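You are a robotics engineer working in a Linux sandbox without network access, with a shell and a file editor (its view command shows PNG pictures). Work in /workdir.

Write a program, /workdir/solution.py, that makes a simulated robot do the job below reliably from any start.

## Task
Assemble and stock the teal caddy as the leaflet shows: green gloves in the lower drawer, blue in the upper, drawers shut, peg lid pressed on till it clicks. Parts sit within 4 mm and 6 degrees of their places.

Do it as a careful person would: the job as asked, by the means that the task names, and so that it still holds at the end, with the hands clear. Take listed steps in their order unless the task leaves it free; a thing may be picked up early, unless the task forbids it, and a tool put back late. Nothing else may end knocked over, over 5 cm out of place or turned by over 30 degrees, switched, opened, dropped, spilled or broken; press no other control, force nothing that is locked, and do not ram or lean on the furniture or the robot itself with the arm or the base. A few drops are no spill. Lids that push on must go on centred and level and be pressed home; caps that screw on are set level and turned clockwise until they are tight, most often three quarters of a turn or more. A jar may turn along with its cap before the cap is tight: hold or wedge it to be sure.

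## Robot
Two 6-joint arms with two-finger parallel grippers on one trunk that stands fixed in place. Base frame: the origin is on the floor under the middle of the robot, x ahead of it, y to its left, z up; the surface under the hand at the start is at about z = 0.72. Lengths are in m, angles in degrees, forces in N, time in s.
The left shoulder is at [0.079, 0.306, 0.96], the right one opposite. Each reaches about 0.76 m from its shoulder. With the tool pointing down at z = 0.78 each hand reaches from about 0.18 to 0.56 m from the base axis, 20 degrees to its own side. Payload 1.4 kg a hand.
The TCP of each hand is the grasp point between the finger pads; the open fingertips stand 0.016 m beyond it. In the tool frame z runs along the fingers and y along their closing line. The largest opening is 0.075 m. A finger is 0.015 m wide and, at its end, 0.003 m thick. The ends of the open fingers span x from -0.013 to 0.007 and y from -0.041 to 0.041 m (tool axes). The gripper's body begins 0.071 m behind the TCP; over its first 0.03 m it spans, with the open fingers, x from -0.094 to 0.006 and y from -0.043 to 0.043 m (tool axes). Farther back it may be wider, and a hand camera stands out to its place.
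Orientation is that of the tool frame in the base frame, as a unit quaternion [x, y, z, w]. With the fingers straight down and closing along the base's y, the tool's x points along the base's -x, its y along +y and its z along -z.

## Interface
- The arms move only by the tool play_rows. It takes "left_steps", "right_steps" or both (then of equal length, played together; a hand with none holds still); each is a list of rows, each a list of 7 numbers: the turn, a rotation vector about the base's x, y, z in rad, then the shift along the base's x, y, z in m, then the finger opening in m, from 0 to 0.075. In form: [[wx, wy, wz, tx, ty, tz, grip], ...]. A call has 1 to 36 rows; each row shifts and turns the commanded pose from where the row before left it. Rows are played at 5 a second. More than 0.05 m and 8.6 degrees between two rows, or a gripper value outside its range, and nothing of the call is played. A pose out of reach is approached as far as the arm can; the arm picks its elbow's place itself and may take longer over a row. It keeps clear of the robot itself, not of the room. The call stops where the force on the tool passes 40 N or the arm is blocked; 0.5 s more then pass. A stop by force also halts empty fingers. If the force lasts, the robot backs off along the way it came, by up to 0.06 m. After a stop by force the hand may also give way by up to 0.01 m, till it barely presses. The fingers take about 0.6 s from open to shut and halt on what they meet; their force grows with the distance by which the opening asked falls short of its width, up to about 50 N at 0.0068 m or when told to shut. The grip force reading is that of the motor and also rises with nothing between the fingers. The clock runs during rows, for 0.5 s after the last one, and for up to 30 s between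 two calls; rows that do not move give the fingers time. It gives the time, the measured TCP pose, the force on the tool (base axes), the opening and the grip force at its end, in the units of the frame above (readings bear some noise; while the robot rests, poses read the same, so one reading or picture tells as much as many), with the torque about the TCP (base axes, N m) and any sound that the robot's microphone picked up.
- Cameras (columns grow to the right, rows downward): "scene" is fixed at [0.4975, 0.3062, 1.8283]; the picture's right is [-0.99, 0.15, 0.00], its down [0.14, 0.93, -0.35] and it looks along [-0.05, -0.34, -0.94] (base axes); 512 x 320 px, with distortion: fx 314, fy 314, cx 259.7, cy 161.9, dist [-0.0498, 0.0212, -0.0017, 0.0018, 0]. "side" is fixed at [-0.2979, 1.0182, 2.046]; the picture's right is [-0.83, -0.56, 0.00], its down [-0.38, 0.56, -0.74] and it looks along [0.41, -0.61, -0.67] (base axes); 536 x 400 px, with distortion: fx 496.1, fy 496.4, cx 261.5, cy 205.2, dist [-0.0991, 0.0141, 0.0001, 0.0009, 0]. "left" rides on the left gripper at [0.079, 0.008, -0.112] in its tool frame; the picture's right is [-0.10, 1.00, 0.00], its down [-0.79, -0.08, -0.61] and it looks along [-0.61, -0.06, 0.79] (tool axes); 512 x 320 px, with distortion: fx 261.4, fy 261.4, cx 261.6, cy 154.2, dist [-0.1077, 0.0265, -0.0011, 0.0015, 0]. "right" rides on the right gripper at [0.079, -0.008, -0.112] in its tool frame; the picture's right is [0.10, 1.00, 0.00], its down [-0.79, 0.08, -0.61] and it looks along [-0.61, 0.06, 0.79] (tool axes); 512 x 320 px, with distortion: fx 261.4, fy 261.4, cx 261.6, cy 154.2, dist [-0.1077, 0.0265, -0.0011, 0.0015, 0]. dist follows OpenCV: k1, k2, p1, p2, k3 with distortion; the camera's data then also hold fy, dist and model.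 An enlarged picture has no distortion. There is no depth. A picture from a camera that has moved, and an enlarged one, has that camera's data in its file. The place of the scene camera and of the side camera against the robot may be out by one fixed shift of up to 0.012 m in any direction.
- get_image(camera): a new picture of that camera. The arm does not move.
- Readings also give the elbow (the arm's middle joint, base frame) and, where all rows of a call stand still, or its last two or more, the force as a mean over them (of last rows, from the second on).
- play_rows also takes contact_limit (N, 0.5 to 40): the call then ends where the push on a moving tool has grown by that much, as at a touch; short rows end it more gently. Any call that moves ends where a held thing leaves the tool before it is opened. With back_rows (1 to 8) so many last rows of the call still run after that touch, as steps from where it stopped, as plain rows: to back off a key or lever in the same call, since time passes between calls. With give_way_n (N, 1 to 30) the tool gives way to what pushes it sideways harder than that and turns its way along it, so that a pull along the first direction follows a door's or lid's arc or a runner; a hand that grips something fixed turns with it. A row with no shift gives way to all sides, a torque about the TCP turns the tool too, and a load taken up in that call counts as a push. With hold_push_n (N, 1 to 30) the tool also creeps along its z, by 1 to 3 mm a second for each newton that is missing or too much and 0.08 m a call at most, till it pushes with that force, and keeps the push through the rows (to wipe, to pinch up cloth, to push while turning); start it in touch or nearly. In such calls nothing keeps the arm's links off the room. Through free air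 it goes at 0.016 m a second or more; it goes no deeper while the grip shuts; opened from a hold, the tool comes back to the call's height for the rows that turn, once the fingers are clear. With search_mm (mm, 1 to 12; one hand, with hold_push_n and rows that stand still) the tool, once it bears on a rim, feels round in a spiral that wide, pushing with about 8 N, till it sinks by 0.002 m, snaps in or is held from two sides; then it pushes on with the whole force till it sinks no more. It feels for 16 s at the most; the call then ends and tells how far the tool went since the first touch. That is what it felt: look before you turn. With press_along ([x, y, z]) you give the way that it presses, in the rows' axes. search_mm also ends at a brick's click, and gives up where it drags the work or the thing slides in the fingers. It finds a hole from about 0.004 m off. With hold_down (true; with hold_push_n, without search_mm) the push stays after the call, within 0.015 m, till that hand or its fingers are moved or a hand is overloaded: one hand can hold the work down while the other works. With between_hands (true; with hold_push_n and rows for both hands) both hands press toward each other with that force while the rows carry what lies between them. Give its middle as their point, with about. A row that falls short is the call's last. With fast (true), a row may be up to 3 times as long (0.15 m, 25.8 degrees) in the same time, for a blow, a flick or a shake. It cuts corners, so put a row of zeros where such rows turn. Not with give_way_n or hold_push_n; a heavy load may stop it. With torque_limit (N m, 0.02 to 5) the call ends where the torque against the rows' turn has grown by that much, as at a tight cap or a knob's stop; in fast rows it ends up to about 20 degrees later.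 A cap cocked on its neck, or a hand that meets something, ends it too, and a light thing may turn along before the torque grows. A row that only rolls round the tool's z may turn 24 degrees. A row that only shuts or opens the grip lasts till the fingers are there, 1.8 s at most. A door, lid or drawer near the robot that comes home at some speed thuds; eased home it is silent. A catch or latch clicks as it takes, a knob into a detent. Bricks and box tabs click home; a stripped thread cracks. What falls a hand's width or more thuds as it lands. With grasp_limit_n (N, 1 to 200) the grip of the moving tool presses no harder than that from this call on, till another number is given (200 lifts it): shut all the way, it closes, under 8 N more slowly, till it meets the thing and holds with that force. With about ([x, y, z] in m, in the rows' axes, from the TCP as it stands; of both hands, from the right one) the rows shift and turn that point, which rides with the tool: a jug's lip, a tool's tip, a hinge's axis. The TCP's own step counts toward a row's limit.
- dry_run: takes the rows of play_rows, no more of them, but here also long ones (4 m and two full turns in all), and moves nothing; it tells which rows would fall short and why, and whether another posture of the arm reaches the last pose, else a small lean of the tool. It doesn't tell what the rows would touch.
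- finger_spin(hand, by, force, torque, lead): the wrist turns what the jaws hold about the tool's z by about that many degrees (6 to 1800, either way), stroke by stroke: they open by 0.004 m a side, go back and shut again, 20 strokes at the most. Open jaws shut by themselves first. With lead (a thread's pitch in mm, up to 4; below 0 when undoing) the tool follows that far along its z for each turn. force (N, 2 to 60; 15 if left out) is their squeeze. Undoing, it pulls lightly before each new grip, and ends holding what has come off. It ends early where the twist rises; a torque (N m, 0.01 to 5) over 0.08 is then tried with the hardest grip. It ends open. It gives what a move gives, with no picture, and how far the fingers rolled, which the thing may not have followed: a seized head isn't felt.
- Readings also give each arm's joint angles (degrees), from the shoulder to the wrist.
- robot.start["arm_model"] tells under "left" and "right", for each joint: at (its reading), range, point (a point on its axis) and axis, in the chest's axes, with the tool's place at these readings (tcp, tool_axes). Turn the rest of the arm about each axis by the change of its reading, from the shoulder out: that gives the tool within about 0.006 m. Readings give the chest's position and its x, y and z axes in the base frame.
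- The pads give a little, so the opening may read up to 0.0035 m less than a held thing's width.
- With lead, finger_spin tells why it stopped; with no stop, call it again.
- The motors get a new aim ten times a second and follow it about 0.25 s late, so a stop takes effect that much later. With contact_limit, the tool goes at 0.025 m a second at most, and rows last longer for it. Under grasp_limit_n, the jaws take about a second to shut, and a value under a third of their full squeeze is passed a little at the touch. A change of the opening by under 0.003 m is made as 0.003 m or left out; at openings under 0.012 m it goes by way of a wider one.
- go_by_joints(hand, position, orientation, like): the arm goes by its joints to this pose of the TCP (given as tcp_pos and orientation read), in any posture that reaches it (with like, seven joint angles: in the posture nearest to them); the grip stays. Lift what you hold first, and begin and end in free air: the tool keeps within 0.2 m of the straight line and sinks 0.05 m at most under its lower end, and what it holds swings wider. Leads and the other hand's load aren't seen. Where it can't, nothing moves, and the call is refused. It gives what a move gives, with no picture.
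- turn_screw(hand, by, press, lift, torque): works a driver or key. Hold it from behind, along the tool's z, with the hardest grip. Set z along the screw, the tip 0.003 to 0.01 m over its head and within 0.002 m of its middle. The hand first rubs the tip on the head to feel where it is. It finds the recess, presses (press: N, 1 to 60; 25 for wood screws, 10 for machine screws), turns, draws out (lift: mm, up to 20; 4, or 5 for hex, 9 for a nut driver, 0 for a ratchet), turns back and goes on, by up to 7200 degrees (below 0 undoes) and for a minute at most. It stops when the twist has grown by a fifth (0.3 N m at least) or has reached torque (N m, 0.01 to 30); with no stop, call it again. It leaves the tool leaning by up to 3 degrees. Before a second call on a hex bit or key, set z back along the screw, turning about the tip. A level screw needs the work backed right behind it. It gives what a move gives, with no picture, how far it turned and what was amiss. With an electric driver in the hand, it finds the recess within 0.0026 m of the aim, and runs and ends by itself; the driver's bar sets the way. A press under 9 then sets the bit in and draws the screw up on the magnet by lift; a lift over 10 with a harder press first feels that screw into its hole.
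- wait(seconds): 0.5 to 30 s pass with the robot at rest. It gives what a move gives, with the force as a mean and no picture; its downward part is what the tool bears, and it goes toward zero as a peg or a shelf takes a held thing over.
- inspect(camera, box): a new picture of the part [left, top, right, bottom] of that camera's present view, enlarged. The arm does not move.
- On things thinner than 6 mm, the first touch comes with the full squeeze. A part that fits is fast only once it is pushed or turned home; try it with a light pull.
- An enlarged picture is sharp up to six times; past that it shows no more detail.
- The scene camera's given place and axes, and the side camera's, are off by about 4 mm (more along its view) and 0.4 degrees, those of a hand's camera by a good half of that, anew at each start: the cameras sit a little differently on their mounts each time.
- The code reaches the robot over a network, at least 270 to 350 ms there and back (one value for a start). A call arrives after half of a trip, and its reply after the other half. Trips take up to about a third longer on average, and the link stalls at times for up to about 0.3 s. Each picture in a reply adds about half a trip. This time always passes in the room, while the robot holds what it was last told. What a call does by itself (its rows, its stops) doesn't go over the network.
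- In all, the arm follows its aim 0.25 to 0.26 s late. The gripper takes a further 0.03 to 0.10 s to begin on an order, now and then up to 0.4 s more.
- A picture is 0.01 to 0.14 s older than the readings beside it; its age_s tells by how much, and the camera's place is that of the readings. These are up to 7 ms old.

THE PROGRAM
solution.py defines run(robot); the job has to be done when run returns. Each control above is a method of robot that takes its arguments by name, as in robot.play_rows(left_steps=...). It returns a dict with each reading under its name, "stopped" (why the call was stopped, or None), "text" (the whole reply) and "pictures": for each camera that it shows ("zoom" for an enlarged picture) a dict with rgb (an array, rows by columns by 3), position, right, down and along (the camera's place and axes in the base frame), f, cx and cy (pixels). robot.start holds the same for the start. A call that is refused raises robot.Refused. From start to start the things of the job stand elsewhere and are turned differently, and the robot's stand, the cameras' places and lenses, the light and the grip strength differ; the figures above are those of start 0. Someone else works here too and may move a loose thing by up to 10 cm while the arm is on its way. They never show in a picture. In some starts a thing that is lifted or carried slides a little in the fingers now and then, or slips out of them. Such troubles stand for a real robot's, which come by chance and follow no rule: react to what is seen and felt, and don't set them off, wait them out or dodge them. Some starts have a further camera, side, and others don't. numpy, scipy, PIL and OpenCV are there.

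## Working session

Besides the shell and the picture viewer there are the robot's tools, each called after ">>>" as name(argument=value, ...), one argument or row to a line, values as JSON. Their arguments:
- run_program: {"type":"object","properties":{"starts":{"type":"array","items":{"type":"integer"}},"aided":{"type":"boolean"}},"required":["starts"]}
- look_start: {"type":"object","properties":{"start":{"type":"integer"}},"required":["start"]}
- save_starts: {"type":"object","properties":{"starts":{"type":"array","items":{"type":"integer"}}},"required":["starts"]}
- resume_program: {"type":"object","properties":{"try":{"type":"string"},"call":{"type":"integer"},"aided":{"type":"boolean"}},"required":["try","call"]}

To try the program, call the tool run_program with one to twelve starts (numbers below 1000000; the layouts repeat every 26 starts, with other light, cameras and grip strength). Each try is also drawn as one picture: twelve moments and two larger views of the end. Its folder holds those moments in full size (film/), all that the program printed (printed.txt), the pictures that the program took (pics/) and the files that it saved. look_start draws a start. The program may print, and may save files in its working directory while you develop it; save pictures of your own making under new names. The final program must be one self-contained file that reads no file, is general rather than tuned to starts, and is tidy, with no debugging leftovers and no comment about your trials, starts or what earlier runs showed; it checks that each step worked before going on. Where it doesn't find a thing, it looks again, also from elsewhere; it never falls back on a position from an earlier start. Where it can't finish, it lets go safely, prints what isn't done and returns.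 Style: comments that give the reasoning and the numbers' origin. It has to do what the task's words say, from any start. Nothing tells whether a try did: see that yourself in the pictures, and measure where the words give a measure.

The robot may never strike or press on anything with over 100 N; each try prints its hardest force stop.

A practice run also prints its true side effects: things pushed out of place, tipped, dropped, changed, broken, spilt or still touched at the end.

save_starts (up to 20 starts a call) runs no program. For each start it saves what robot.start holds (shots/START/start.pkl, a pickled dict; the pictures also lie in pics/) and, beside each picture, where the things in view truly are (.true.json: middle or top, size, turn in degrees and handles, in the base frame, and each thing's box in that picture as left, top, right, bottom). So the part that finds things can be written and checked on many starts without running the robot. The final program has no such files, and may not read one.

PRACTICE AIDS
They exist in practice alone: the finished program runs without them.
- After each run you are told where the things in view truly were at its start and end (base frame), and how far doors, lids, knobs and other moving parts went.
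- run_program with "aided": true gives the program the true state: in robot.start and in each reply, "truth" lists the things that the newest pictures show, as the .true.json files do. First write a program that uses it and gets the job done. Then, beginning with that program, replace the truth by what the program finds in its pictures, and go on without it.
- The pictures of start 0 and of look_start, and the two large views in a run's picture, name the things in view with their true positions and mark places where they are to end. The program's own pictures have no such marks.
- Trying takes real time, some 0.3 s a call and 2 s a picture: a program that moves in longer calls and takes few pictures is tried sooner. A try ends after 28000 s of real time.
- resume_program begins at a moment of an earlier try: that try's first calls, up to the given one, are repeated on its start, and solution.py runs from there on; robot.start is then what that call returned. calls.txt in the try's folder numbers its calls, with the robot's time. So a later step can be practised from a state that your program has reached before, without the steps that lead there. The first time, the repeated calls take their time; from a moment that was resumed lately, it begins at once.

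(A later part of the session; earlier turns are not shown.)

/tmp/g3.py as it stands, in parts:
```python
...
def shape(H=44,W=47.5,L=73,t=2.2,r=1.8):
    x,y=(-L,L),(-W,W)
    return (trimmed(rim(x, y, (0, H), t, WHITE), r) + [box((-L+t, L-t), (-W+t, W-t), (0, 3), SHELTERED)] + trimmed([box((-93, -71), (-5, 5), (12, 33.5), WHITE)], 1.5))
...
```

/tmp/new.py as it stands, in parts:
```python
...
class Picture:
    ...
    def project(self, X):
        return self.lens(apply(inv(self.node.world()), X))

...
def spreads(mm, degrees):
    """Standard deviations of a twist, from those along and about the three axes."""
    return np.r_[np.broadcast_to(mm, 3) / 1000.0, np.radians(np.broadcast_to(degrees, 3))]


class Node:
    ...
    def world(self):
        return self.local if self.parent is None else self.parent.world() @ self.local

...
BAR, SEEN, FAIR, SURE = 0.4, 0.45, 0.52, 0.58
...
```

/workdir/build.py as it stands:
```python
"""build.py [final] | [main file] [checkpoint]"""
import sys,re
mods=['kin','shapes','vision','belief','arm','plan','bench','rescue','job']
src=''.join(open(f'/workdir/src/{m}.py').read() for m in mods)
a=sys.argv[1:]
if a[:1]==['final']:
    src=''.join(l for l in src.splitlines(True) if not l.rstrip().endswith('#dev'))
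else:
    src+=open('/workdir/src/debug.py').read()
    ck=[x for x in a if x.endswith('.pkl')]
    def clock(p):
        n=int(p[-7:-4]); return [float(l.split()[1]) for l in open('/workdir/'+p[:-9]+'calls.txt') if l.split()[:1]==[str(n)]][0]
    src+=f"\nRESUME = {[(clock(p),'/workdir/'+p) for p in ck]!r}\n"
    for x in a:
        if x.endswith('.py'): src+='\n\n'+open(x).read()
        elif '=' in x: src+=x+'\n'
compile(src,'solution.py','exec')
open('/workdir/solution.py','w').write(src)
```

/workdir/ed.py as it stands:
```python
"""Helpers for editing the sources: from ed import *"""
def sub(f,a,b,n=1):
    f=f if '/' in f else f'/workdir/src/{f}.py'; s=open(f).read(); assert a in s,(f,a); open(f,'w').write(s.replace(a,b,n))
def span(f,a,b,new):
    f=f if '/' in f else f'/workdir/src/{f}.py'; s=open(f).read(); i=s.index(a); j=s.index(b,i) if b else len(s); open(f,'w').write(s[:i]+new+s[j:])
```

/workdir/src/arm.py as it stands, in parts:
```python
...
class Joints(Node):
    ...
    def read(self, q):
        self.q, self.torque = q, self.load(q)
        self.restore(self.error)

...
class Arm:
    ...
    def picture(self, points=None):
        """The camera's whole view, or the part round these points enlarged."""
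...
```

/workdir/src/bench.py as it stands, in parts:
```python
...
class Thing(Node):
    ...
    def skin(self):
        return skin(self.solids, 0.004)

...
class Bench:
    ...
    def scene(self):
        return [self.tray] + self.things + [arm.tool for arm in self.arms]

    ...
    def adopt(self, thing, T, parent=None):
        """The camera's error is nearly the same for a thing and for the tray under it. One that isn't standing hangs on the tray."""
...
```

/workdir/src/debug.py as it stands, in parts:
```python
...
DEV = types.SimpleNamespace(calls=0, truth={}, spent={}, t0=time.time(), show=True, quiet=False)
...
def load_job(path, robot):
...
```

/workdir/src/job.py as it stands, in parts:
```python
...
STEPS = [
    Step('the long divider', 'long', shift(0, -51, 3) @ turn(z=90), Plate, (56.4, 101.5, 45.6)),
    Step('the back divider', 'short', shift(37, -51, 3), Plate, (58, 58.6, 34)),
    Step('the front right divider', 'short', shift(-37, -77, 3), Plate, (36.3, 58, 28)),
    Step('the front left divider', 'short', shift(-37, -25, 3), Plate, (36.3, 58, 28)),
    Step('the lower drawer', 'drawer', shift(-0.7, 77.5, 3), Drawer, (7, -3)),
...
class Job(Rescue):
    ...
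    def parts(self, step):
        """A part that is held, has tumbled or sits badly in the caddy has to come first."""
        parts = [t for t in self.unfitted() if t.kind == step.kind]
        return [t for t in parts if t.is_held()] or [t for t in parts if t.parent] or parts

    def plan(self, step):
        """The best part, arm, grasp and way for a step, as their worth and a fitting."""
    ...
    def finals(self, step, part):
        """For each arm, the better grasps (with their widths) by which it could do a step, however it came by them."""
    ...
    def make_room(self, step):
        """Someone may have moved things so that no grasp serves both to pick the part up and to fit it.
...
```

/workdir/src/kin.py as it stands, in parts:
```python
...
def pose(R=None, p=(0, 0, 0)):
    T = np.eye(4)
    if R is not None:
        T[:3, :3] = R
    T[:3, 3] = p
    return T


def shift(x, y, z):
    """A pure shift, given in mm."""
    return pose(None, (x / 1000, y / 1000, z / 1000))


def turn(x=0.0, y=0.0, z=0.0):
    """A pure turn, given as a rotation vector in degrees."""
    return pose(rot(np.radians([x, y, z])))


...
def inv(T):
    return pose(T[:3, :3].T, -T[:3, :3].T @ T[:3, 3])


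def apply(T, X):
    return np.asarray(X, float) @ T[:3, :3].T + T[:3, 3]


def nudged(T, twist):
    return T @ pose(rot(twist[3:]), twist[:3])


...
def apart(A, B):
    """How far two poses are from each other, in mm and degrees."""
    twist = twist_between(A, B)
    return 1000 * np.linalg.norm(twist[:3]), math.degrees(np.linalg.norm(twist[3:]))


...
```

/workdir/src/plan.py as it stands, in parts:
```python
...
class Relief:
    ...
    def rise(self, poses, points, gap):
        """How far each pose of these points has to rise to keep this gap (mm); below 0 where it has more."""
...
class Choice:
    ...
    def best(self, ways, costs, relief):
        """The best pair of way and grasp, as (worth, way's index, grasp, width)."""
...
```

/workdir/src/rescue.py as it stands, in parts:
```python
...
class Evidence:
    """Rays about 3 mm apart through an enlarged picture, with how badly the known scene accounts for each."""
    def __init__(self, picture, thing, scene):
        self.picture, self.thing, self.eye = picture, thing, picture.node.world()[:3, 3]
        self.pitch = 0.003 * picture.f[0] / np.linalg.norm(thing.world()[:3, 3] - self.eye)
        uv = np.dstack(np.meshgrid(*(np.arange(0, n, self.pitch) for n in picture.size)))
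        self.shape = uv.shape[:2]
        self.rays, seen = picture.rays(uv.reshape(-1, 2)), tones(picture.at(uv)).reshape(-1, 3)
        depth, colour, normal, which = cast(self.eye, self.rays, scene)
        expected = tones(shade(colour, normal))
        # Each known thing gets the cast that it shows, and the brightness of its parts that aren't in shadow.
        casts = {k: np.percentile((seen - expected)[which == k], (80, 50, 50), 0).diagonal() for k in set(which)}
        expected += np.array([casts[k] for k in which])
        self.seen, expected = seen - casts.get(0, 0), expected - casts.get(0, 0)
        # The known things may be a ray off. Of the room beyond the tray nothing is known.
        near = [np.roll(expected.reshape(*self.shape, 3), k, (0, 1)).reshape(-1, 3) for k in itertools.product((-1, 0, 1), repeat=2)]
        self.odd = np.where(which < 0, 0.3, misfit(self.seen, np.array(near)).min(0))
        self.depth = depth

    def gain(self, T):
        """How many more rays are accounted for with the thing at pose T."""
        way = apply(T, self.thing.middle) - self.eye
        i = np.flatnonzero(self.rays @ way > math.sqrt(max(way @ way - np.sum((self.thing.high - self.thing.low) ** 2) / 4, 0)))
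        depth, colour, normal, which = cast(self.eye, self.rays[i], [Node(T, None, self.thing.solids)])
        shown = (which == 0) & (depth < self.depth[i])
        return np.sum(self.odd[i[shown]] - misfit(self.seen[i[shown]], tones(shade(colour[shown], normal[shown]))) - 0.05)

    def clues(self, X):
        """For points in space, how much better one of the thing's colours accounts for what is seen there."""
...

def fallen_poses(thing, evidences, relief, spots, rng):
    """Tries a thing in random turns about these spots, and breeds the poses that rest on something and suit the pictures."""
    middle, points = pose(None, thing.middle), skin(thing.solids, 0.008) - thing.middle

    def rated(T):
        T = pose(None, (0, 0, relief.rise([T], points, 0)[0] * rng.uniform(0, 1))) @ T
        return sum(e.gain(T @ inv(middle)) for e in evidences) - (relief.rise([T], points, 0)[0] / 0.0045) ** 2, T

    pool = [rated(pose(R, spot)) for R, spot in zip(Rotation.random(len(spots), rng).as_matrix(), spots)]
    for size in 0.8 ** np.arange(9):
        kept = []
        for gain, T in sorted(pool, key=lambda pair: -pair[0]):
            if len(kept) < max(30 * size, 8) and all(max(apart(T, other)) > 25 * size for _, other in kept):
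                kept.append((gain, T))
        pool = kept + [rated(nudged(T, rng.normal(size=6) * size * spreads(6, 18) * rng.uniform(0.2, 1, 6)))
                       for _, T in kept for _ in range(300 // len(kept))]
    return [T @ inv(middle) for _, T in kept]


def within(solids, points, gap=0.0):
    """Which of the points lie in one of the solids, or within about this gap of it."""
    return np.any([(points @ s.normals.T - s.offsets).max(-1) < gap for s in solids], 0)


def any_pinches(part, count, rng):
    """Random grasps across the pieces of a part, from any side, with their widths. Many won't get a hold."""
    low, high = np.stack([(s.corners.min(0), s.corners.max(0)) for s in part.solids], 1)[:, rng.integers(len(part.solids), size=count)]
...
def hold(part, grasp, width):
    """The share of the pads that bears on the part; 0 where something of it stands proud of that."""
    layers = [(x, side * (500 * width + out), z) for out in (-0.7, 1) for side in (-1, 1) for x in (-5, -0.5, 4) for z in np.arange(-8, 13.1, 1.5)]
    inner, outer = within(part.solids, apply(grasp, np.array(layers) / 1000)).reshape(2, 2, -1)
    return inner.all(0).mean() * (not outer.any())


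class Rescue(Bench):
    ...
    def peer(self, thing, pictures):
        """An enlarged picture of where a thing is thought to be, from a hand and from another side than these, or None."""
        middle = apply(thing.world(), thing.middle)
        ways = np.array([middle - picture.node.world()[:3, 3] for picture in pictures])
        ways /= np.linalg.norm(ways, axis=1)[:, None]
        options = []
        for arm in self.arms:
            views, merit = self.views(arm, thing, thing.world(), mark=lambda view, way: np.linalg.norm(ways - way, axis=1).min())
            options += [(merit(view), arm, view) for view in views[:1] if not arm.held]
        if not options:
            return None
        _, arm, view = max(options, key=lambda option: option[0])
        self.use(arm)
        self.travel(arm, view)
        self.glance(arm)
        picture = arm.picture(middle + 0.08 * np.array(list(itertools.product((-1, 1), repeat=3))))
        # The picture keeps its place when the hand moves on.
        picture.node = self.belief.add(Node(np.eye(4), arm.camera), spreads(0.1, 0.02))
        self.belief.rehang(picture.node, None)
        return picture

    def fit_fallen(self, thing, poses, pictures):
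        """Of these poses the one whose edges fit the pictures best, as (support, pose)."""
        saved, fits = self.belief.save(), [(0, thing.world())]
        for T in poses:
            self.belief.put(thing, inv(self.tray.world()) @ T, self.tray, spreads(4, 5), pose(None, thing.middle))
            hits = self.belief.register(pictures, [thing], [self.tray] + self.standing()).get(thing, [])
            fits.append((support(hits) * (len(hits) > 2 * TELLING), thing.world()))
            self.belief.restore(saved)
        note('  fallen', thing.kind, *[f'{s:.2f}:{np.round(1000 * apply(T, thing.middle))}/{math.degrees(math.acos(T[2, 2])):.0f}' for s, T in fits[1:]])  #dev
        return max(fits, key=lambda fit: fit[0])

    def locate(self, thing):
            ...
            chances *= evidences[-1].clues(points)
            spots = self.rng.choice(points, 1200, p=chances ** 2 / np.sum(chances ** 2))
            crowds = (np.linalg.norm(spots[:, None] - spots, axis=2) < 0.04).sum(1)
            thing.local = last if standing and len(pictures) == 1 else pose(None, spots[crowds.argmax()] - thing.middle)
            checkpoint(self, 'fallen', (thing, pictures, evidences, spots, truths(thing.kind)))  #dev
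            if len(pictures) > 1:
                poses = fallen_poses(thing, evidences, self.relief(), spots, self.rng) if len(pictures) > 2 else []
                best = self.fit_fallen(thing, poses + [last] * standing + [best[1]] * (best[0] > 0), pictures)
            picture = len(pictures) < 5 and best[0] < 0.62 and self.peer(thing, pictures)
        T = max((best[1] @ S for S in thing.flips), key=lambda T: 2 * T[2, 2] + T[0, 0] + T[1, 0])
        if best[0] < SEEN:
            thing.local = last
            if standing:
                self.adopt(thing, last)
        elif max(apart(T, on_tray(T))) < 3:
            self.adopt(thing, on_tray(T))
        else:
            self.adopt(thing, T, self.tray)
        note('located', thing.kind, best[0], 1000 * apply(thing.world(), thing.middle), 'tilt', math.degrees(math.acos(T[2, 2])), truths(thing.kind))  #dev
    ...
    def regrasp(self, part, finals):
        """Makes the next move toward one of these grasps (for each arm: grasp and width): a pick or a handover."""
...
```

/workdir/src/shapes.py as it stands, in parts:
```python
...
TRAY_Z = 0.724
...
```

```bash
cd /workdir && grep checkpoint runs/037_start244/log.txt | cut -c1-200 | head -12; grep checkpoint runs/037_start245/log.txt | cut -c1-200; python3 - <<'EOF'
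import cv2,numpy as np
ims=[cv2.imread(f'runs/037_start{s}/o{n}_fallen.jpg') for s,n in ((244,'068'),(245,'076'),(246,'057'))]
print([i.shape for i in ims])
W=max(i.shape[1] for i in ims)
out=np.vstack([np.pad(i,((0,0),(0,W-i.shape[1]),(0,0))) for i in ims])
cv2.imwrite('/tmp/a.jpg',cv2.resize(out,None,fx=0.62,fy=0.62,interpolation=cv2.INTER_AREA))
EOF
```

```text
[36] checkpoint dropped real 147 s, cpu 34 s {'play_rows': array([ 19.  ,  89.26, 202.  ]), 'get_image': array([11.  , 12.93,  0.  ]), 'inspect': array([6.  , 7.36, 0.  ])}
[51] checkpoint fallen real 176 s, cpu 39 s {'play_rows': array([ 22.  ,  98.59, 233.  ]), 'get_image': array([11.  , 12.93,  0.  ]), 'inspect': array([18.  , 21.36,  0.  ])}
[55] checkpoint fallen real 189 s, cpu 41 s {'play_rows': array([ 24.  , 107.31, 274.  ]), 'get_image': array([12., 14.,  0.]), 'inspect': array([19.  , 22.86,  0.  ])}
[60] checkpoint fallen real 205 s, cpu 43 s {'play_rows': array([ 27.  , 119.34, 335.  ]), 'get_image': array([13.  , 14.97,  0.  ]), 'inspect': array([20.  , 24.03,  0.  ])}
[64] checkpoint fallen real 247 s, cpu 61 s {'play_rows': array([ 29.  , 137.21, 389.  ]), 'get_image': array([14. , 15.9,  0. ]), 'inspect': array([21.  , 25.47,  0.  ])}
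[68] checkpoint fallen real 291 s, cpu 82 s {'play_rows': array([ 31.  , 158.95, 445.  ]), 'get_image': array([15.  , 16.97,  0.  ]), 'inspect': array([22.  , 26.68,  0.  ])}
[68] checkpoint trouble real 327 s, cpu 117 s {'play_rows': array([ 31.  , 158.95, 445.  ]), 'get_image': array([15.  , 16.97,  0.  ]), 'inspect': array([22.  , 26.68,  0.  ])}
[82] checkpoint fallen real 369 s, cpu 122 s {'play_rows': array([ 33.  , 182.41, 468.  ]), 'get_image': array([15.  , 16.97,  0.  ]), 'inspect': array([34.  , 40.52,  0.  ])}
[85] checkpoint fallen real 377 s, cpu 124 s {'play_rows': array([ 34. , 186.3, 486. ]), 'get_image': array([16.  , 17.89,  0.  ]), 'inspect': array([35.  , 41.87,  0.  ])}
[89] checkpoint fallen real 392 s, cpu 126 s {'play_rows': array([ 36.  , 195.98, 536.  ]), 'get_image': array([17.  , 18.89,  0.  ]), 'inspect': array([36.  , 43.77,  0.  ])}
[93] checkpoint fallen real 419 s, cpu 135 s {'play_rows': array([ 38.  , 211.82, 598.  ]), 'get_image': array([18.  , 19.85,  0.  ]), 'inspect': array([37.  , 45.04,  0.  ])}
[96] checkpoint fallen real 456 s, cpu 154 s {'play_rows': array([ 39.  , 226.98, 622.  ]), 'get_image': array([19.  , 21.16,  0.  ]), 'inspect': array([38.  , 46.11,  0.  ])}
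[52] checkpoint dropped real 194 s, cpu 40 s {'play_rows': array([ 32.  , 126.73, 262.  ]), 'get_image': array([16.  , 19.54,  0.  ]), 'inspect': array([4.  , 4.69, 0.  ])}
[63] checkpoint fallen real 217 s, cpu 45 s {'play_rows': array([ 35.  , 133.62, 292.  ]), 'get_image': array([16.  , 19.54,  0.  ]), 'inspect': array([12.  , 15.14,  0.  ])}
[66] checkpoint fallen real 226 s, cpu 46 s {'play_rows': array([ 36.  , 137.74, 311.  ]), 'get_image': array([17.  , 20.69,  0.  ]), 'inspect': array([13.  , 16.21,  0.  ])}
[69] checkpoint fallen real 233 s, cpu 47 s {'play_rows': array([ 37.  , 141.26, 328.  ]), 'get_image': array([18.  , 21.58,  0.  ]), 'inspect': array([14.  , 17.36,  0.  ])}
[72] checkpoint fallen real 262 s, cpu 63 s {'play_rows': array([ 38.  , 153.16, 345.  ]), 'get_image': array([19. , 22.8,  0. ]), 'inspect': array([15.  , 18.48,  0.  ])}
[76] checkpoint fallen real 308 s, cpu 84 s {'play_rows': array([ 40.  , 174.02, 386.  ]), 'get_image': array([20.  , 24.17,  0.  ]), 'inspect': array([16.  , 20.62,  0.  ])}
[76] checkpoint regrasp real 352 s, cpu 127 s {'play_rows': array([ 40.  , 174.02, 386.  ]), 'get_image': array([20.  , 24.17,  0.  ]), 'inspect': array([16.  , 20.62,  0.  ])}
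[(480, 3072, 3), (480, 3072, 3), (480, 1536, 3)]
```

View /tmp/a.jpg

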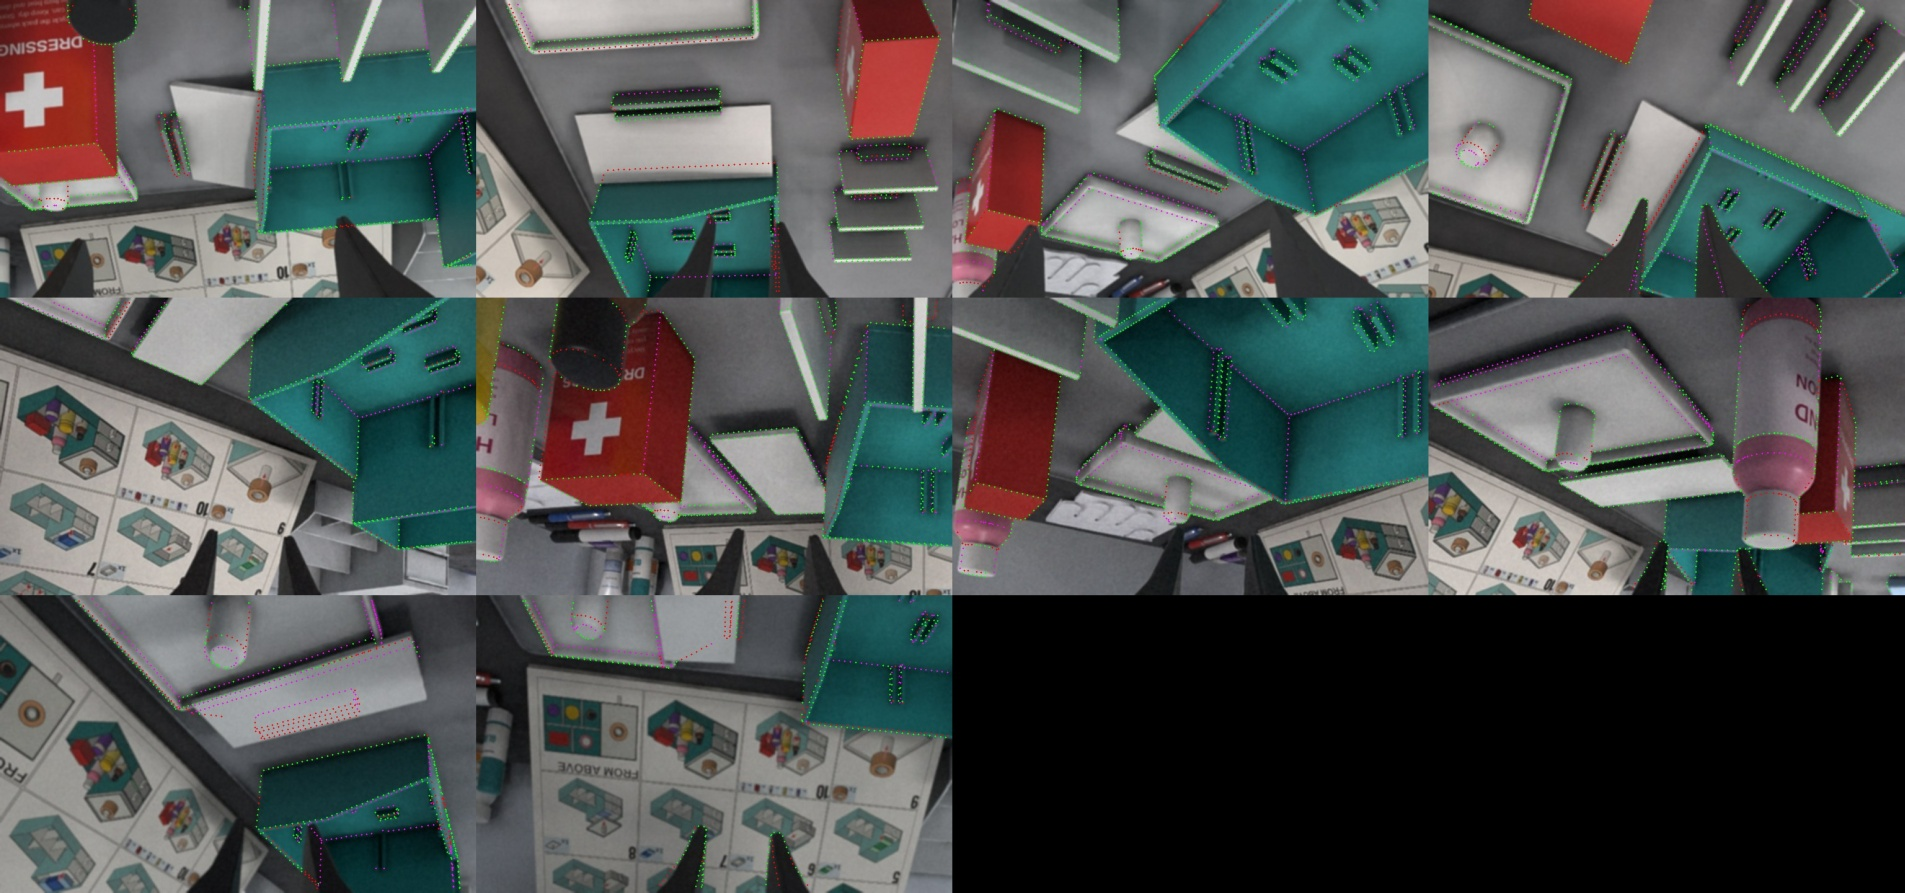

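```bash
cd /workdir && cat > /tmp/g0.py <<'EOF'
import os,sys
mods=['kin','shapes','vision','belief','arm','plan','bench','rescue','job','debug']
exec(compile(''.join(open(f'/workdir/src/{m}.py').read() for m in mods),'sol','exec'))
os.makedirs('/tmp/o',exist_ok=True); os.chdir('/tmp/o')
DEV.show=False
def note(*a,out=False): print(*[f'{x:.2f}' if isinstance(x,(float,np.floating)) else x for x in a])
def load(p):
    job=load_job('/workdir/runs/'+p,None); DEV.truth=job.truth; return job
def true_pose(job,thing,pictures,tr):
    """Edge-fitted pose from the truth's centre, yaw and tilt."""
    c,yaw,tilt=tr; best=(0,None)
    poses=[pose(None,np.array(c)/1000)@turn(z=yaw+dy)@turn(z=a)@turn(x=tilt)@turn(z=-a)@pose(None,-thing.middle) for a in (0,180) for dy in (0,90)]
    return job.fit_fallen(thing,poses,pictures)
EOF
cat > /tmp/g1.py <<'EOF'
exec(open('/tmp/g0.py').read())
rows=[]
for p in '037_start244/fk068.pkl','037_start245/fk076.pkl','037_start246/fk057.pkl':
    job=load(p); thing,pics,evs,spots,tr=job.extra
    s,T=true_pose(job,thing,pics,tr[0]); print(p,tr,s)
    relief=job.relief()
    print(' gains',[round(e.gain(T)) for e in evs],'rise',relief.rise([T],thing.skin(),0))
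    t=time.time(); ps=fallen_poses(thing,evs,relief,spots,job.rng); print(time.time()-t)
    for P in ps[:3]: print('   ',[round(e.gain(P)) for e in evs],relief.rise([P],thing.skin(),0))
    print(' spots near truth',np.mean(np.linalg.norm(spots-apply(T,thing.middle),axis=1)<0.03), spots.mean(0), spots.std(0))
    ims=[]
    for e in evs:
        im=cv2.resize(e.odd.reshape(e.shape).astype(np.float32),tuple(e.picture.size.tolist()),interpolation=cv2.INTER_NEAREST)
        im=np.dstack([im*255]*3).astype(np.uint8).copy()
        for u,v in e.picture.project(spots[:300]): cv2.circle(im,(int(u),int(v)),1,(0,0,255),-1)
        ims.append(cv2.resize(im,(400,250)))
    rows.append(np.hstack(ims+[ims[0]*0]*(5-len(ims))))
cv2.imwrite('/tmp/a.png',np.vstack(rows))
EOF
python3 /tmp/g1.py 2>&1 | cut -c1-200
```

```text
  fallen long 0.62:[ 572. -173.  730.]/88 0.11:[ 569. -175.  733.]/75 0.89:[ 572. -174.  732.]/75 0.22:[ 569. -175.  733.]/75
037_start244/fk068.pkl [([569, -175, 733], 0.0, 75)] 0.8926126437050784
 gains [27, 40, 195, 89, 108] rise [0.05]
16.872408390045166
    [15, 40, 74, 20, 49] [0.01]
    [17, 45, 55, 26, 38] [0.01]
    [14, 58, 56, 15, 40] [0.01]
 spots near truth 0.0008333333333333334 [ 0.51 -0.18  0.73] [0.01 0.01 0.01]
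  fallen long 0.93:[ 626. -313.  740.]/90 0.24:[ 627. -311.  740.]/90 0.93:[ 626. -313.  740.]/90 0.24:[ 627. -311.  740.]/90
037_start245/fk076.pkl [([627, -311, 740], 1.0, 90)] 0.9307250677661361
 gains [83, -221, 164, 45, 177] rise [-0.]
12.57007646560669
    [-4, -177, 114, 12, 95] [-0.]
    [14, -180, 105, 18, 69] [-0.]
    [7, -177, 102, 14, 74] [-0.]
 spots near truth 0.0016666666666666668 [ 0.56 -0.32  0.74] [0.01 0.01 0.  ]
  fallen long 0.90:[ 554. -234.  740.]/89 0.18:[ 558. -236.  742.]/86 0.91:[ 554. -234.  740.]/90 0.20:[ 558. -236.  742.]/86
037_start246/fk057.pkl [([558, -236, 742], 0.0, 86)] 0.9063472692438728
 gains [451, -293, -126] rise [0.]
8.381003379821777
    [447, -19, -76] [0.]
    [447, -11, -89] [0.]
    [446, -11, -88] [0.01]
 spots near truth 0.18166666666666667 [ 0.52 -0.17  0.77] [0.08 0.18 0.05]
```

View /tmp/a.png

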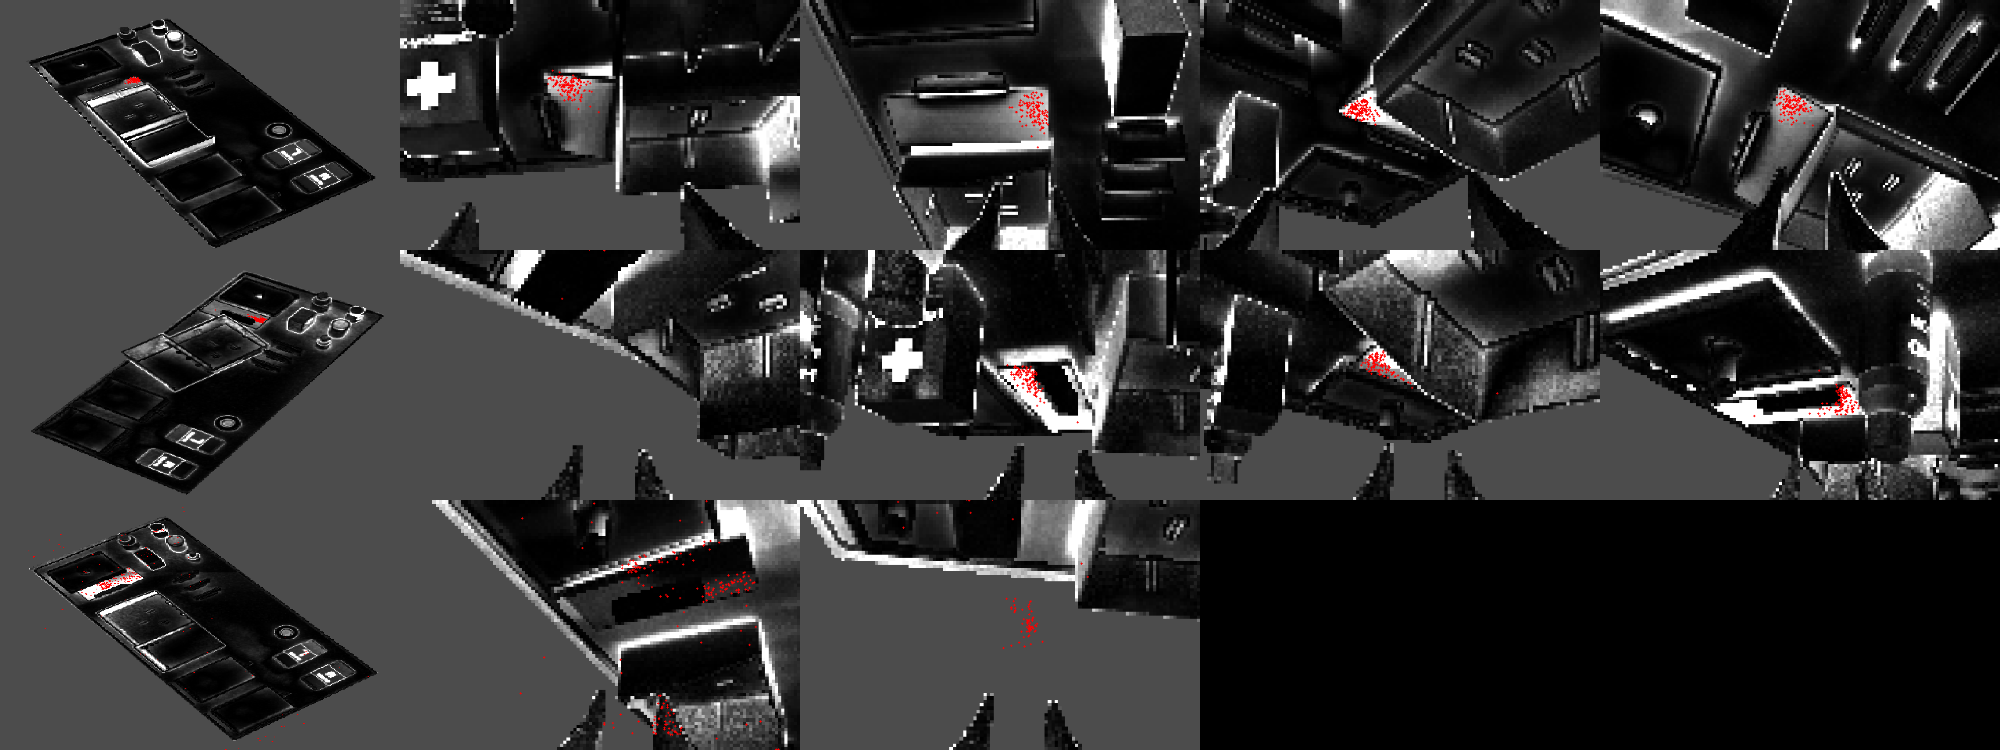

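```bash
cd /workdir && python3 - <<'EOF'
from ed import *
span('rescue', "        # Each known thing gets the cast", "        # The known things may be a ray off", '''        # The picture's cast, and its brightness where there is no shadow. Each known thing may differ from that a little.
        offset = lambda where: np.percentile((seen - expected)[where], (70, 50, 50), 0).diagonal()
        self.seen = seen = seen - offset(which >= 0)
        offsets = {k: np.clip(offset(which == k), -0.2, 0.2) for k in set(which)}
        expected += np.array([offsets[k] for k in which])
''')
span('rescue', "def fallen_poses(", "def within(", '''def fallen_poses(thing, evidences, relief, spots, rng):
    """Tries a thing in random turns through these spots, and breeds the poses that rest on something and suit the pictures."""
    middle, points = pose(None, thing.middle), skin(thing.solids, 0.008) - thing.middle
    aside = np.array([shift(x, y, 0) for x, y in ((4, 0), (-4, 0), (0, 4), (0, -4))])

    def amiss(T):
        """How far the thing is sunk into what is below, or (under 0) afloat. It may lean on a wall."""
        rises = relief.rise(aside @ T, points, 0)
        return np.clip(0, rises.min(), rises.max())

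    def rated(T):
        T = pose(None, (0, 0, amiss(T) * rng.integers(2))) @ T
        return sum(e.gain(T @ inv(middle)) for e in evidences) - 15 * math.log1p((amiss(T) / 0.003) ** 2), T

    pool = [rated(pose(R, spot - R @ rng.choice(points) * 0.8)) for R, spot in zip(Rotation.random(len(spots), rng).as_matrix(), spots)]
    for size in 0.8 ** np.arange(9):
        kept = []
        for gain, T in sorted(pool, key=lambda pair: -pair[0]):
            if len(kept) < max(30 * size, 8) and all(max(apart(T, other)) > 25 * size for _, other in kept):
                kept.append((gain, T))
        pool = kept + [rated(nudged(T, rng.normal(size=6) * size * spreads(12, 18) * rng.uniform(0, 1, 6)))
                       for _, T in kept for _ in range(300 // len(kept))]
    return [T @ inv(middle) for _, T in kept]


''')
EOF
cat > /tmp/g1.py <<'EOF'
exec(open('/tmp/g0.py').read())
rows=[]
def redo(job,thing,pics,last):
    rng=job.rng
    places = np.vstack([rng.normal(last, 0.07, (100000, 2)), rng.uniform(-1, 1, (100000, 2)) * (0.22, 0.42) + job.tray.world()[:2, 3]])
    points = np.c_[places, TRAY_Z + rng.uniform(0, 0.13, len(places))]
    evs=[Evidence(p,thing,job.scene()[:-2]) for p in pics]
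    chances=np.prod([e.clues(points) for e in evs],0)
    return evs,rng.choice(points, 1200, p=chances ** 2 / np.sum(chances ** 2))
for p in sys.argv[1:]:
    job=load(p); thing,pics,evs,spots,tr=job.extra
    tr=min(tr,key=lambda t:-t[2])
    s,T=true_pose(job,thing,pics,tr); print(p,tr,s)
    evs,spots=redo(job,thing,pics,np.array(tr[0][:2])/1000+0.02)
    relief=job.relief()
    print(' gains',[round(e.gain(T)) for e in evs],'rise',relief.rise([T],thing.skin(),0))
    t=time.time(); ps=fallen_poses(thing,evs,relief,spots,job.rng); print(time.time()-t)
    for P in ps[:3]: print('   ',[round(e.gain(P)) for e in evs],relief.rise([P],thing.skin(),0),min(apart(P@S,T) [::-1] for S in thing.flips), apply(P,thing.middle)*1000)
    t=time.time(); print('FIT',job.fit_fallen(thing,ps,pics)[0],time.time()-t)
    ims=[]
    for e in evs:
        im=cv2.resize(e.odd.reshape(e.shape).astype(np.float32),tuple(e.picture.size.tolist()),interpolation=cv2.INTER_NEAREST)
        im=np.dstack([im*255]*3).astype(np.uint8).copy()
        for u,v in e.picture.project(spots[:300]): cv2.circle(im,(int(u),int(v)),1,(0,0,255),-1)
        ims.append(cv2.resize(im,(400,250)))
    rows.append(np.hstack(ims+[ims[0]*0]*(5-len(ims))))
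cv2.imwrite('/tmp/a.png',np.vstack(rows))
EOF
(python3 /tmp/g1.py 037_start244/fk060.pkl 037_start244/fk118.pkl 037_start244/fk148.pkl > /tmp/l1 2>&1 &  python3 /tmp/g1.py 037_start245/fk069.pkl 037_start246/fk057.pkl 037_start244/fk093.pkl > /tmp/l2 2>&1; wait); cat /tmp/l1 /tmp/l2 | sed -E 's/ +/ /g; s/np.float64//g; s/([0-9]\.[0-9][0-9])[0-9]+/\1/g' | cut -c1-260
```

```text
 fallen long 0.65:[ 572. -171. 727.]/80 0.10:[ 569. -175. 733.]/75 0.90:[ 572. -173. 733.]/75 0.19:[ 569. -175. 733.]/75
037_start244/fk060.pkl ([569, -175, 733], 0.0, 75) 0.90
 gains [94, 71, 603] rise [0.05]
9.17
 [124, 105, 623] [0.02] (23.98, (7.82)) [ 572.3 -180.28 735.59]
 [116, 114, 614] [0.02] (19.18, (7.93)) [ 571.85 -178.41 733.44]
 [109, 110, 590] [0.02] (27.44, (11.03)) [ 564.39 -180.76 738.34]
 fallen long 0.70:[ 572. -178. 735.]/54 0.76:[ 572. -174. 731.]/60 0.71:[ 572. -178. 735.]/52 0.71:[ 572. -178. 735.]/53 0.78:[ 572. -176. 734.]/48 0.75:[ 572. -177. 734.]/49 0.71:[ 572. -176. 734.]/44 0.72:[ 572. -175. 732.]/54
FIT 0.77 5.66
 fallen long 0.72:[ 572. -171. 726.]/79 0.13:[ 569. -175. 733.]/75 0.92:[ 572. -174. 733.]/75 0.15:[ 569. -175. 733.]/75
037_start244/fk118.pkl ([569, -175, 733], 0.0, 75) 0.91
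 gains [93, 205, 112] rise [0.05]
8.94
 [82, 188, 44] [0.01] (34.79, (6.17)) [ 567.53 -181.69 748.31]
 [75, 175, 63] [0.] (35.07, (14.91)) [ 556.47 -179.85 747.22]
 [57, 205, 65] [0.01] (38.67, (14.58)) [ 557.21 -181.5 745.46]
 fallen long 0.70:[ 572. -176. 737.]/131 0.61:[ 569. -178. 739.]/131 0.64:[ 570. -176. 736.]/136 0.59:[ 570. -177. 739.]/137 0.58:[ 572. -176. 738.]/139 0.70:[ 572. -177. 737.]/129 0.59:[ 572. -177. 738.]/136 0.40:[ 555. -179. 748.]/144
FIT 0.70 9.92
 fallen long 0.70:[ 573. -171. 729.]/78 0.11:[ 569. -175. 733.]/75 0.88:[ 572. -173. 732.]/75 0.19:[ 569. -175. 733.]/75
037_start244/fk148.pkl ([569, -175, 733], 0.0, 75) 0.88
 gains [98, 44, 634] rise [0.05]
9.97
 [120, 112, 648] [0.02] (19.07, (6.21)) [ 572.06 -179.02 734.63]
 [122, 93, 642] [0.02] (27.79, (6.51)) [ 569.51 -181.52 739.01]
 [116, 98, 640] [0.02] (26.24, (4.74)) [ 569.31 -179.96 739.27]
 fallen long 0.91:[ 573. -174. 733.]/73 0.71:[ 573. -178. 735.]/130 0.70:[ 573. -178. 736.]/52 0.74:[ 573. -175. 731.]/123 0.75:[ 573. -178. 736.]/132 0.73:[ 573. -178. 736.]/128 0.80:[ 573. -177. 735.]/48 0.75:[ 573. -177. 734.]/44
FIT 0.91 8.38
 fallen long 0.92:[ 625. -313. 740.]/90 0.14:[ 627. -311. 740.]/90 0.91:[ 625. -313. 740.]/90 0.14:[ 627. -311. 740.]/90
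037_start245/fk069.pkl ([627, -311, 740], 1.0, 90) 0.91
 gains [365, 12, 291] rise [-0.]
9.69
 [381, 3, 295] [-0.] (3.95, (2.72)) [ 625.27 -315.14 739.88]
 [390, 1, 273] [0.] (9.34, (5.13)) [ 626.76 -316.18 738.94]
 [367, 4, 286] [0.] (2.29, (2.84)) [ 626.36 -315.55 739.81]
 fallen long 0.91:[ 625. -313. 740.]/90 0.91:[ 625. -313. 740.]/90 0.92:[ 625. -313. 740.]/90 0.60:[ 625. -320. 732.]/51 0.91:[ 625. -313. 740.]/90 0.37:[ 622. -312. 744.]/35 0.64:[ 627. -319. 733.]/56 0.91:[ 625. -313. 740.]/90
FIT 0.91 4.98
 fallen long 0.90:[ 554. -234. 740.]/89 0.18:[ 558. -236. 742.]/86 0.91:[ 554. -234. 740.]/90 0.20:[ 558. -236. 742.]/86
037_start246/fk057.pkl ([558, -236, 742], 0.0, 86) 0.90
 gains [697, 526, 254] rise [0.]
10.39
 [699, 567, 256] [-0.] (3.25, (3.59)) [ 552.69 -233.48 742.11]
 [695, 562, 255] [0.] (3.22, (4.31)) [ 552.76 -233.49 742.99]
 [699, 543, 252] [0.] (1.54, (3.22)) [ 553.1 -232.6 743.92]
 fallen long 0.97:[ 553. -234. 742.]/94 0.97:[ 553. -234. 742.]/86 0.97:[ 553. -234. 742.]/94 0.97:[ 553. -234. 742.]/94 0.97:[ 553. -234. 742.]/94 0.97:[ 553. -234. 742.]/94 0.97:[ 553. -234. 742.]/94 0.97:[ 553. -234. 742.]/86
FIT 0.97 1.62
 fallen long 0.53:[ 573. -172. 727.]/82 0.10:[ 569. -175. 733.]/75 0.94:[ 572. -174. 733.]/75 0.13:[ 569. -175. 733.]/75
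037_start244/fk093.pkl ([569, -175, 733], 0.0, 75) 0.94
 gains [99, 136, 89, 708] rise [0.05]
11.18
 [113, 123, 64, 699] [0.02] (20.68, (6.79)) [ 567.08 -180.15 738.29]
 [115, 125, 43, 711] [0.02] (25.63, (8.37)) [ 565.74 -179.89 740.06]
 [114, 128, 62, 699] [0.02] (22.01, (4.58)) [ 567.83 -179.5 738.32]
 fallen long 0.80:[ 572. -176. 736.]/58 0.83:[ 572. -175. 735.]/55 0.83:[ 572. -176. 735.]/58 0.75:[ 572. -176. 735.]/54 0.72:[ 572. -176. 736.]/49 0.72:[ 572. -177. 737.]/50 0.85:[ 572. -176. 735.]/57 0.71:[ 572. -176. 736.]/50
FIT 0.84 8.46
```

```bash
cd /workdir && python3 - <<'EOF'
from ed import *
sub('rescue', "self.tray, spreads(4, 5), pose(None, thing.middle))", "self.tray, spreads(5, 15), pose(None, thing.middle))")
EOF
(python3 /tmp/g1.py 037_start244/fk060.pkl 037_start244/fk118.pkl 037_start244/fk148.pkl > /tmp/l1 2>&1 &  python3 /tmp/g1.py 037_start245/fk069.pkl 037_start244/fk187.pkl 037_start244/fk093.pkl > /tmp/l2 2>&1; wait); cat /tmp/l1 /tmp/l2 | sed -E 's/ +/ /g; s/np.float64//g; s/([0-9]\.[0-9][0-9])[0-9]+/\1/g' | grep -B1 FIT | cut -c1-260
```

```text
 fallen long 0.91:[ 572. -173. 733.]/75 0.93:[ 572. -173. 733.]/75 0.92:[ 572. -173. 733.]/75 0.75:[ 572. -175. 732.]/74 0.90:[ 572. -173. 733.]/75 0.91:[ 572. -173. 733.]/75 0.77:[ 572. -178. 735.]/50 0.91:[ 572. -173. 733.]/75
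FIT 0.92 10.72
--
 fallen long 0.69:[ 572. -177. 736.]/118 0.79:[ 572. -177. 736.]/125 0.78:[ 572. -177. 736.]/125 0.78:[ 571. -177. 736.]/125 0.75:[ 572. -177. 737.]/125 0.91:[ 572. -174. 733.]/106 0.76:[ 572. -178. 737.]/124 0.69:[ 571. -177. 737.]/118
FIT 0.90 6.76
--
 fallen long 0.92:[ 573. -173. 733.]/75 0.92:[ 573. -173. 733.]/105 0.89:[ 573. -173. 733.]/75 0.89:[ 573. -174. 733.]/105 0.89:[ 573. -173. 733.]/105 0.89:[ 573. -173. 733.]/105 0.74:[ 573. -177. 735.]/49 0.76:[ 573. -177. 734.]/50
FIT 0.92 3.26
--
 fallen long 0.92:[ 625. -313. 740.]/90 0.92:[ 625. -313. 740.]/90 0.92:[ 625. -313. 740.]/90 0.50:[ 626. -309. 738.]/80 0.92:[ 625. -313. 740.]/90 0.55:[ 626. -313. 736.]/79 0.84:[ 625. -313. 740.]/88 0.92:[ 625. -313. 740.]/90
FIT 0.91 2.05
--
 fallen long 0.57:[ 573. -176. 741.]/126 0.65:[ 572. -173. 743.]/115 0.65:[ 571. -174. 739.]/114 0.69:[ 573. -174. 744.]/117 0.66:[ 572. -174. 741.]/116 0.69:[ 573. -173. 744.]/116 0.53:[ 569. -174. 745.]/118 0.61:[ 574. -174. 748.]/122
FIT 0.69 5.08
--
 fallen long 0.79:[ 572. -176. 736.]/62 0.78:[ 572. -177. 736.]/57 0.79:[ 572. -176. 735.]/64 0.83:[ 572. -175. 734.]/57 0.95:[ 572. -174. 733.]/75 0.95:[ 572. -174. 733.]/75 0.95:[ 572. -174. 733.]/75 0.75:[ 572. -177. 736.]/54
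FIT 0.95 5.52
```

```bash
cd /workdir && python3 - <<'EOF'
from ed import *
sub('rescue', "middle + 0.08 * np.array(", "middle + 0.1 * np.array(")
sub('rescue', "best[0] < 0.62 and self.peer", "best[0] < (FAIR if standing and len(pictures) < 3 else 0.8) and self.peer")
sub('rescue', "if best[0] < SEEN:", "if best[0] < FAIR:")
EOF
cat > /tmp/g2.py <<'EOF'
exec(open('/tmp/g0.py').read())
for p in sys.argv[1:]:
    job=load(p)
    if job.extra:
        thing,pics,evs,spots,tr=job.extra
        tr=max(tr,key=lambda t:t[2])
        s,T=true_pose(job,thing,pics,tr); print(p,tr,s)
        job.adopt(thing,T,job.tray)
    step=STEPS[job.chosen]; part=job.parts(step)[0]
    job.take_up=lambda part,arm,grasp,width: print('TAKE',arm.hand,np.round(1000*(part.world()@grasp)[:3,3]),(part.world()@grasp)[:3,2],width, hold(part,grasp,width))
    job.hand_over=lambda *a: print('HAND OVER')
    t=time.time()
    print('plan',job.plan(step)[0], 'room', job.make_room(step), time.time()-t)
    try: job.regrasp(part, job.finals(step,part))
    except Trouble as e: print(e)
    print(time.time()-t)
EOF
(python3 /tmp/g2.py 037_start244/fk060.pkl 037_start245/fk069.pkl > /tmp/l1 2>&1 &  python3 /tmp/g2.py 037_start246/fk057.pkl > /tmp/l2 2>&1; wait); cat /tmp/l1 /tmp/l2 | sed -E 's/ +/ /g; s/np.float64//g; s/([0-9]\.[0-9][0-9])[0-9]+/\1/g' | cut -c1-260
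```

```text
 fallen long 0.93:[ 572. -173. 733.]/104 0.12:[ 569. -175. 733.]/75 0.92:[ 572. -173. 733.]/75 0.16:[ 569. -175. 733.]/75
037_start244/fk060.pkl ([569, -175, 733], 0.0, 75) 0.92
plan -9.0 room False 1.39
finals 1.06r 0.92r 0.86r 0.73r 0.71r 0.57r 0.56r 0.56r 0.49r 0.46r 0.44r 0.39r 0.28r 0.21r -0.05r -0.12r -0.32r -0.49r -9.04l -9.04r
picks direct
neither hand can take the long as it lies
23.36
 fallen long 0.92:[ 625. -313. 740.]/90 0.14:[ 627. -311. 740.]/90 0.91:[ 625. -313. 740.]/90 0.29:[ 627. -311. 740.]/90
037_start245/fk069.pkl ([627, -311, 740], 1.0, 90) 0.91
plan -9.0 room False 1.10
finals 1.29r 1.26r 1.25r 1.24r 1.23r 1.22r 1.21r 1.20r 1.19r 1.17r 1.08r 1.06r 1.02r 0.70r 0.66r 0.60r 0.56r 0.54r 0.40r 0.23r
picks 0.20r58 0.18r58 0.13r58 0.06r58 0.04r58 0.02r58 -0.00r58 -0.02r58 -0.02r58 direct
regrasp right relay [-66.92 8.94 29. ] 58.00 then [34.18 0. 50.7 ] 4.00 at [442.16 26.33 920.67] [ 0.38 0.84 -0.4 ] [ 0.14 -0.68 -0.72]
TAKE right [ 558. -314. 749.] [ 0.46 0.01 -0.89] 0.05 0.17
16.26
 fallen long 0.91:[ 554. -234. 740.]/89 0.22:[ 558. -236. 742.]/86 0.90:[ 554. -234. 740.]/90 0.22:[ 558. -236. 742.]/86
037_start246/fk057.pkl ([558, -236, 742], 0.0, 86) 0.90
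plan -9.0 room False 1.99
finals 1.23r 1.16r 1.06r 1.00r 0.97r 0.85r 0.84r 0.71r 0.65r 0.57r 0.54r 0.51r 0.46r 0.44r 0.25r 0.18r 0.03r -0.07r -0.25r -9.04l
picks 0.56r58 0.55r58 0.54r58 0.54r58 0.52r58 0.52r58 0.50r58 0.50r58 0.49r58 0.48r58 0.48r58 0.48r58 0.48r58 0.46r58 0.46r58 0.46r58 0.45r58 0.45r58 0.45r58 0.45r58 0.44r58 0.43r58 0.43r58 0.43r58 0.43r58 0.43r58 0.41r58 0.38r58 0.35r58 0.34r58 direct
regrasp right relay [-5.69 4.57 29. ] 58.00 then [41.02 0. 45.91] 4.00 at [366.73 12.75 939.25] [ 0.87 0.29 -0.41] [-0.23 -0.8 -0.56]
TAKE right [ 548. -234. 745.] [ 0.36 -0.01 -0.93] 0.05 0.2
21.34
```

```bash
cd /workdir && python3 build.py t/drop2.py 'KINDS=[0,1,2]' runs/037_start245/ck052.pkl runs/037_start246/ck036.pkl
```

```text
(no output)
```

>>> resume_program(
  try="037_start246",
  call=36,
  aided=true,
)

```text
start 246: the program ran to its end; ended at 356 s after 97 calls; force stops 0; side effects: none; picture: runs/038_start246/film.png
truly, at the start (base frame, m): long divider middle [0.57, -0.21, 0.753], turned 0.0 degrees; short divider middle [0.405, -0.07, 0.747], turned -90.0 degrees; short divider middle [0.405, -0.112, 0.747], turned -90.0 degrees; short divider middle [0.405, -0.154, 0.747], turned -90.0 degrees; white drawer middle [0.565, 0.32, 0.746], turned -90.0 degrees; white drawer middle [0.565, 0.193, 0.746], turned -90.0 degrees; green glove bundle middle [0.38, 0.325, 0.734], turned -90.0 degrees; blue glove bundle middle [0.38, 0.23, 0.734], turned -90.0 degrees; plaster tape roll middle [0.355, 0.15, 0.736], turned -90.0 degrees; pink lotion bottle middle [0.43, -0.335, 0.78], turned -90.0 degrees; red dressing carton middle [0.43, -0.255, 0.764], turned -90.0 degrees; brown antiseptic bottle middle [0.345,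 -0.205, 0.763], turned -90.0 degrees; yellow cotton bud tub middle [0.345, -0.27, 0.764], turned -90.0 degrees; purple gauze roll middle [0.345, -0.34, 0.761], turned -90.0 degrees; peg lid middle [0.575, -0.31, 0.746], turned -90.0 degrees; grey parts tray middle [0.48, -0.005, 0.729], turned -90.0 degrees
truly, at the end (base frame, m): long divider middle [0.565, -0.068, 0.757], turned -90.0 degrees; short divider middle [0.405, -0.07, 0.747], turned -90.0 degrees; short divider middle [0.405, -0.112, 0.747], turned -90.0 degrees; short divider middle [0.405, -0.154, 0.747], turned -90.0 degrees; white drawer middle [0.565, 0.32, 0.746], turned -90.0 degrees; white drawer middle [0.565, 0.193, 0.746], turned -90.0 degrees; green glove bundle middle [0.38, 0.325, 0.734], turned -90.0 degrees; blue glove bundle middle [0.38, 0.23, 0.734], turned -90.0 degrees; plaster tape roll middle [0.355, 0.15, 0.736], turned -90.0 degrees; pink lotion bottle middle [0.43, -0.335, 0.78], turned -90.0 degrees; red dressing carton middle [0.43, -0.255, 0.764], turned -90.0 degrees; brown antiseptic bottle middle [0.345, -0.205, 0.763], turned -90.0 degrees; yellow cotton bud tub middle [0.345, -0.27, 0.764], turned -90.0 degrees; purple gauze roll middle [0.345, -0.34, 0.761], turned -90.0 degrees; peg lid middle [0.576, -0.298, 0.746], turned -90.0 degrees
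[131] DONE the long divider in attempt 2 [([565, -68, 757], -90.0, 0)]
```

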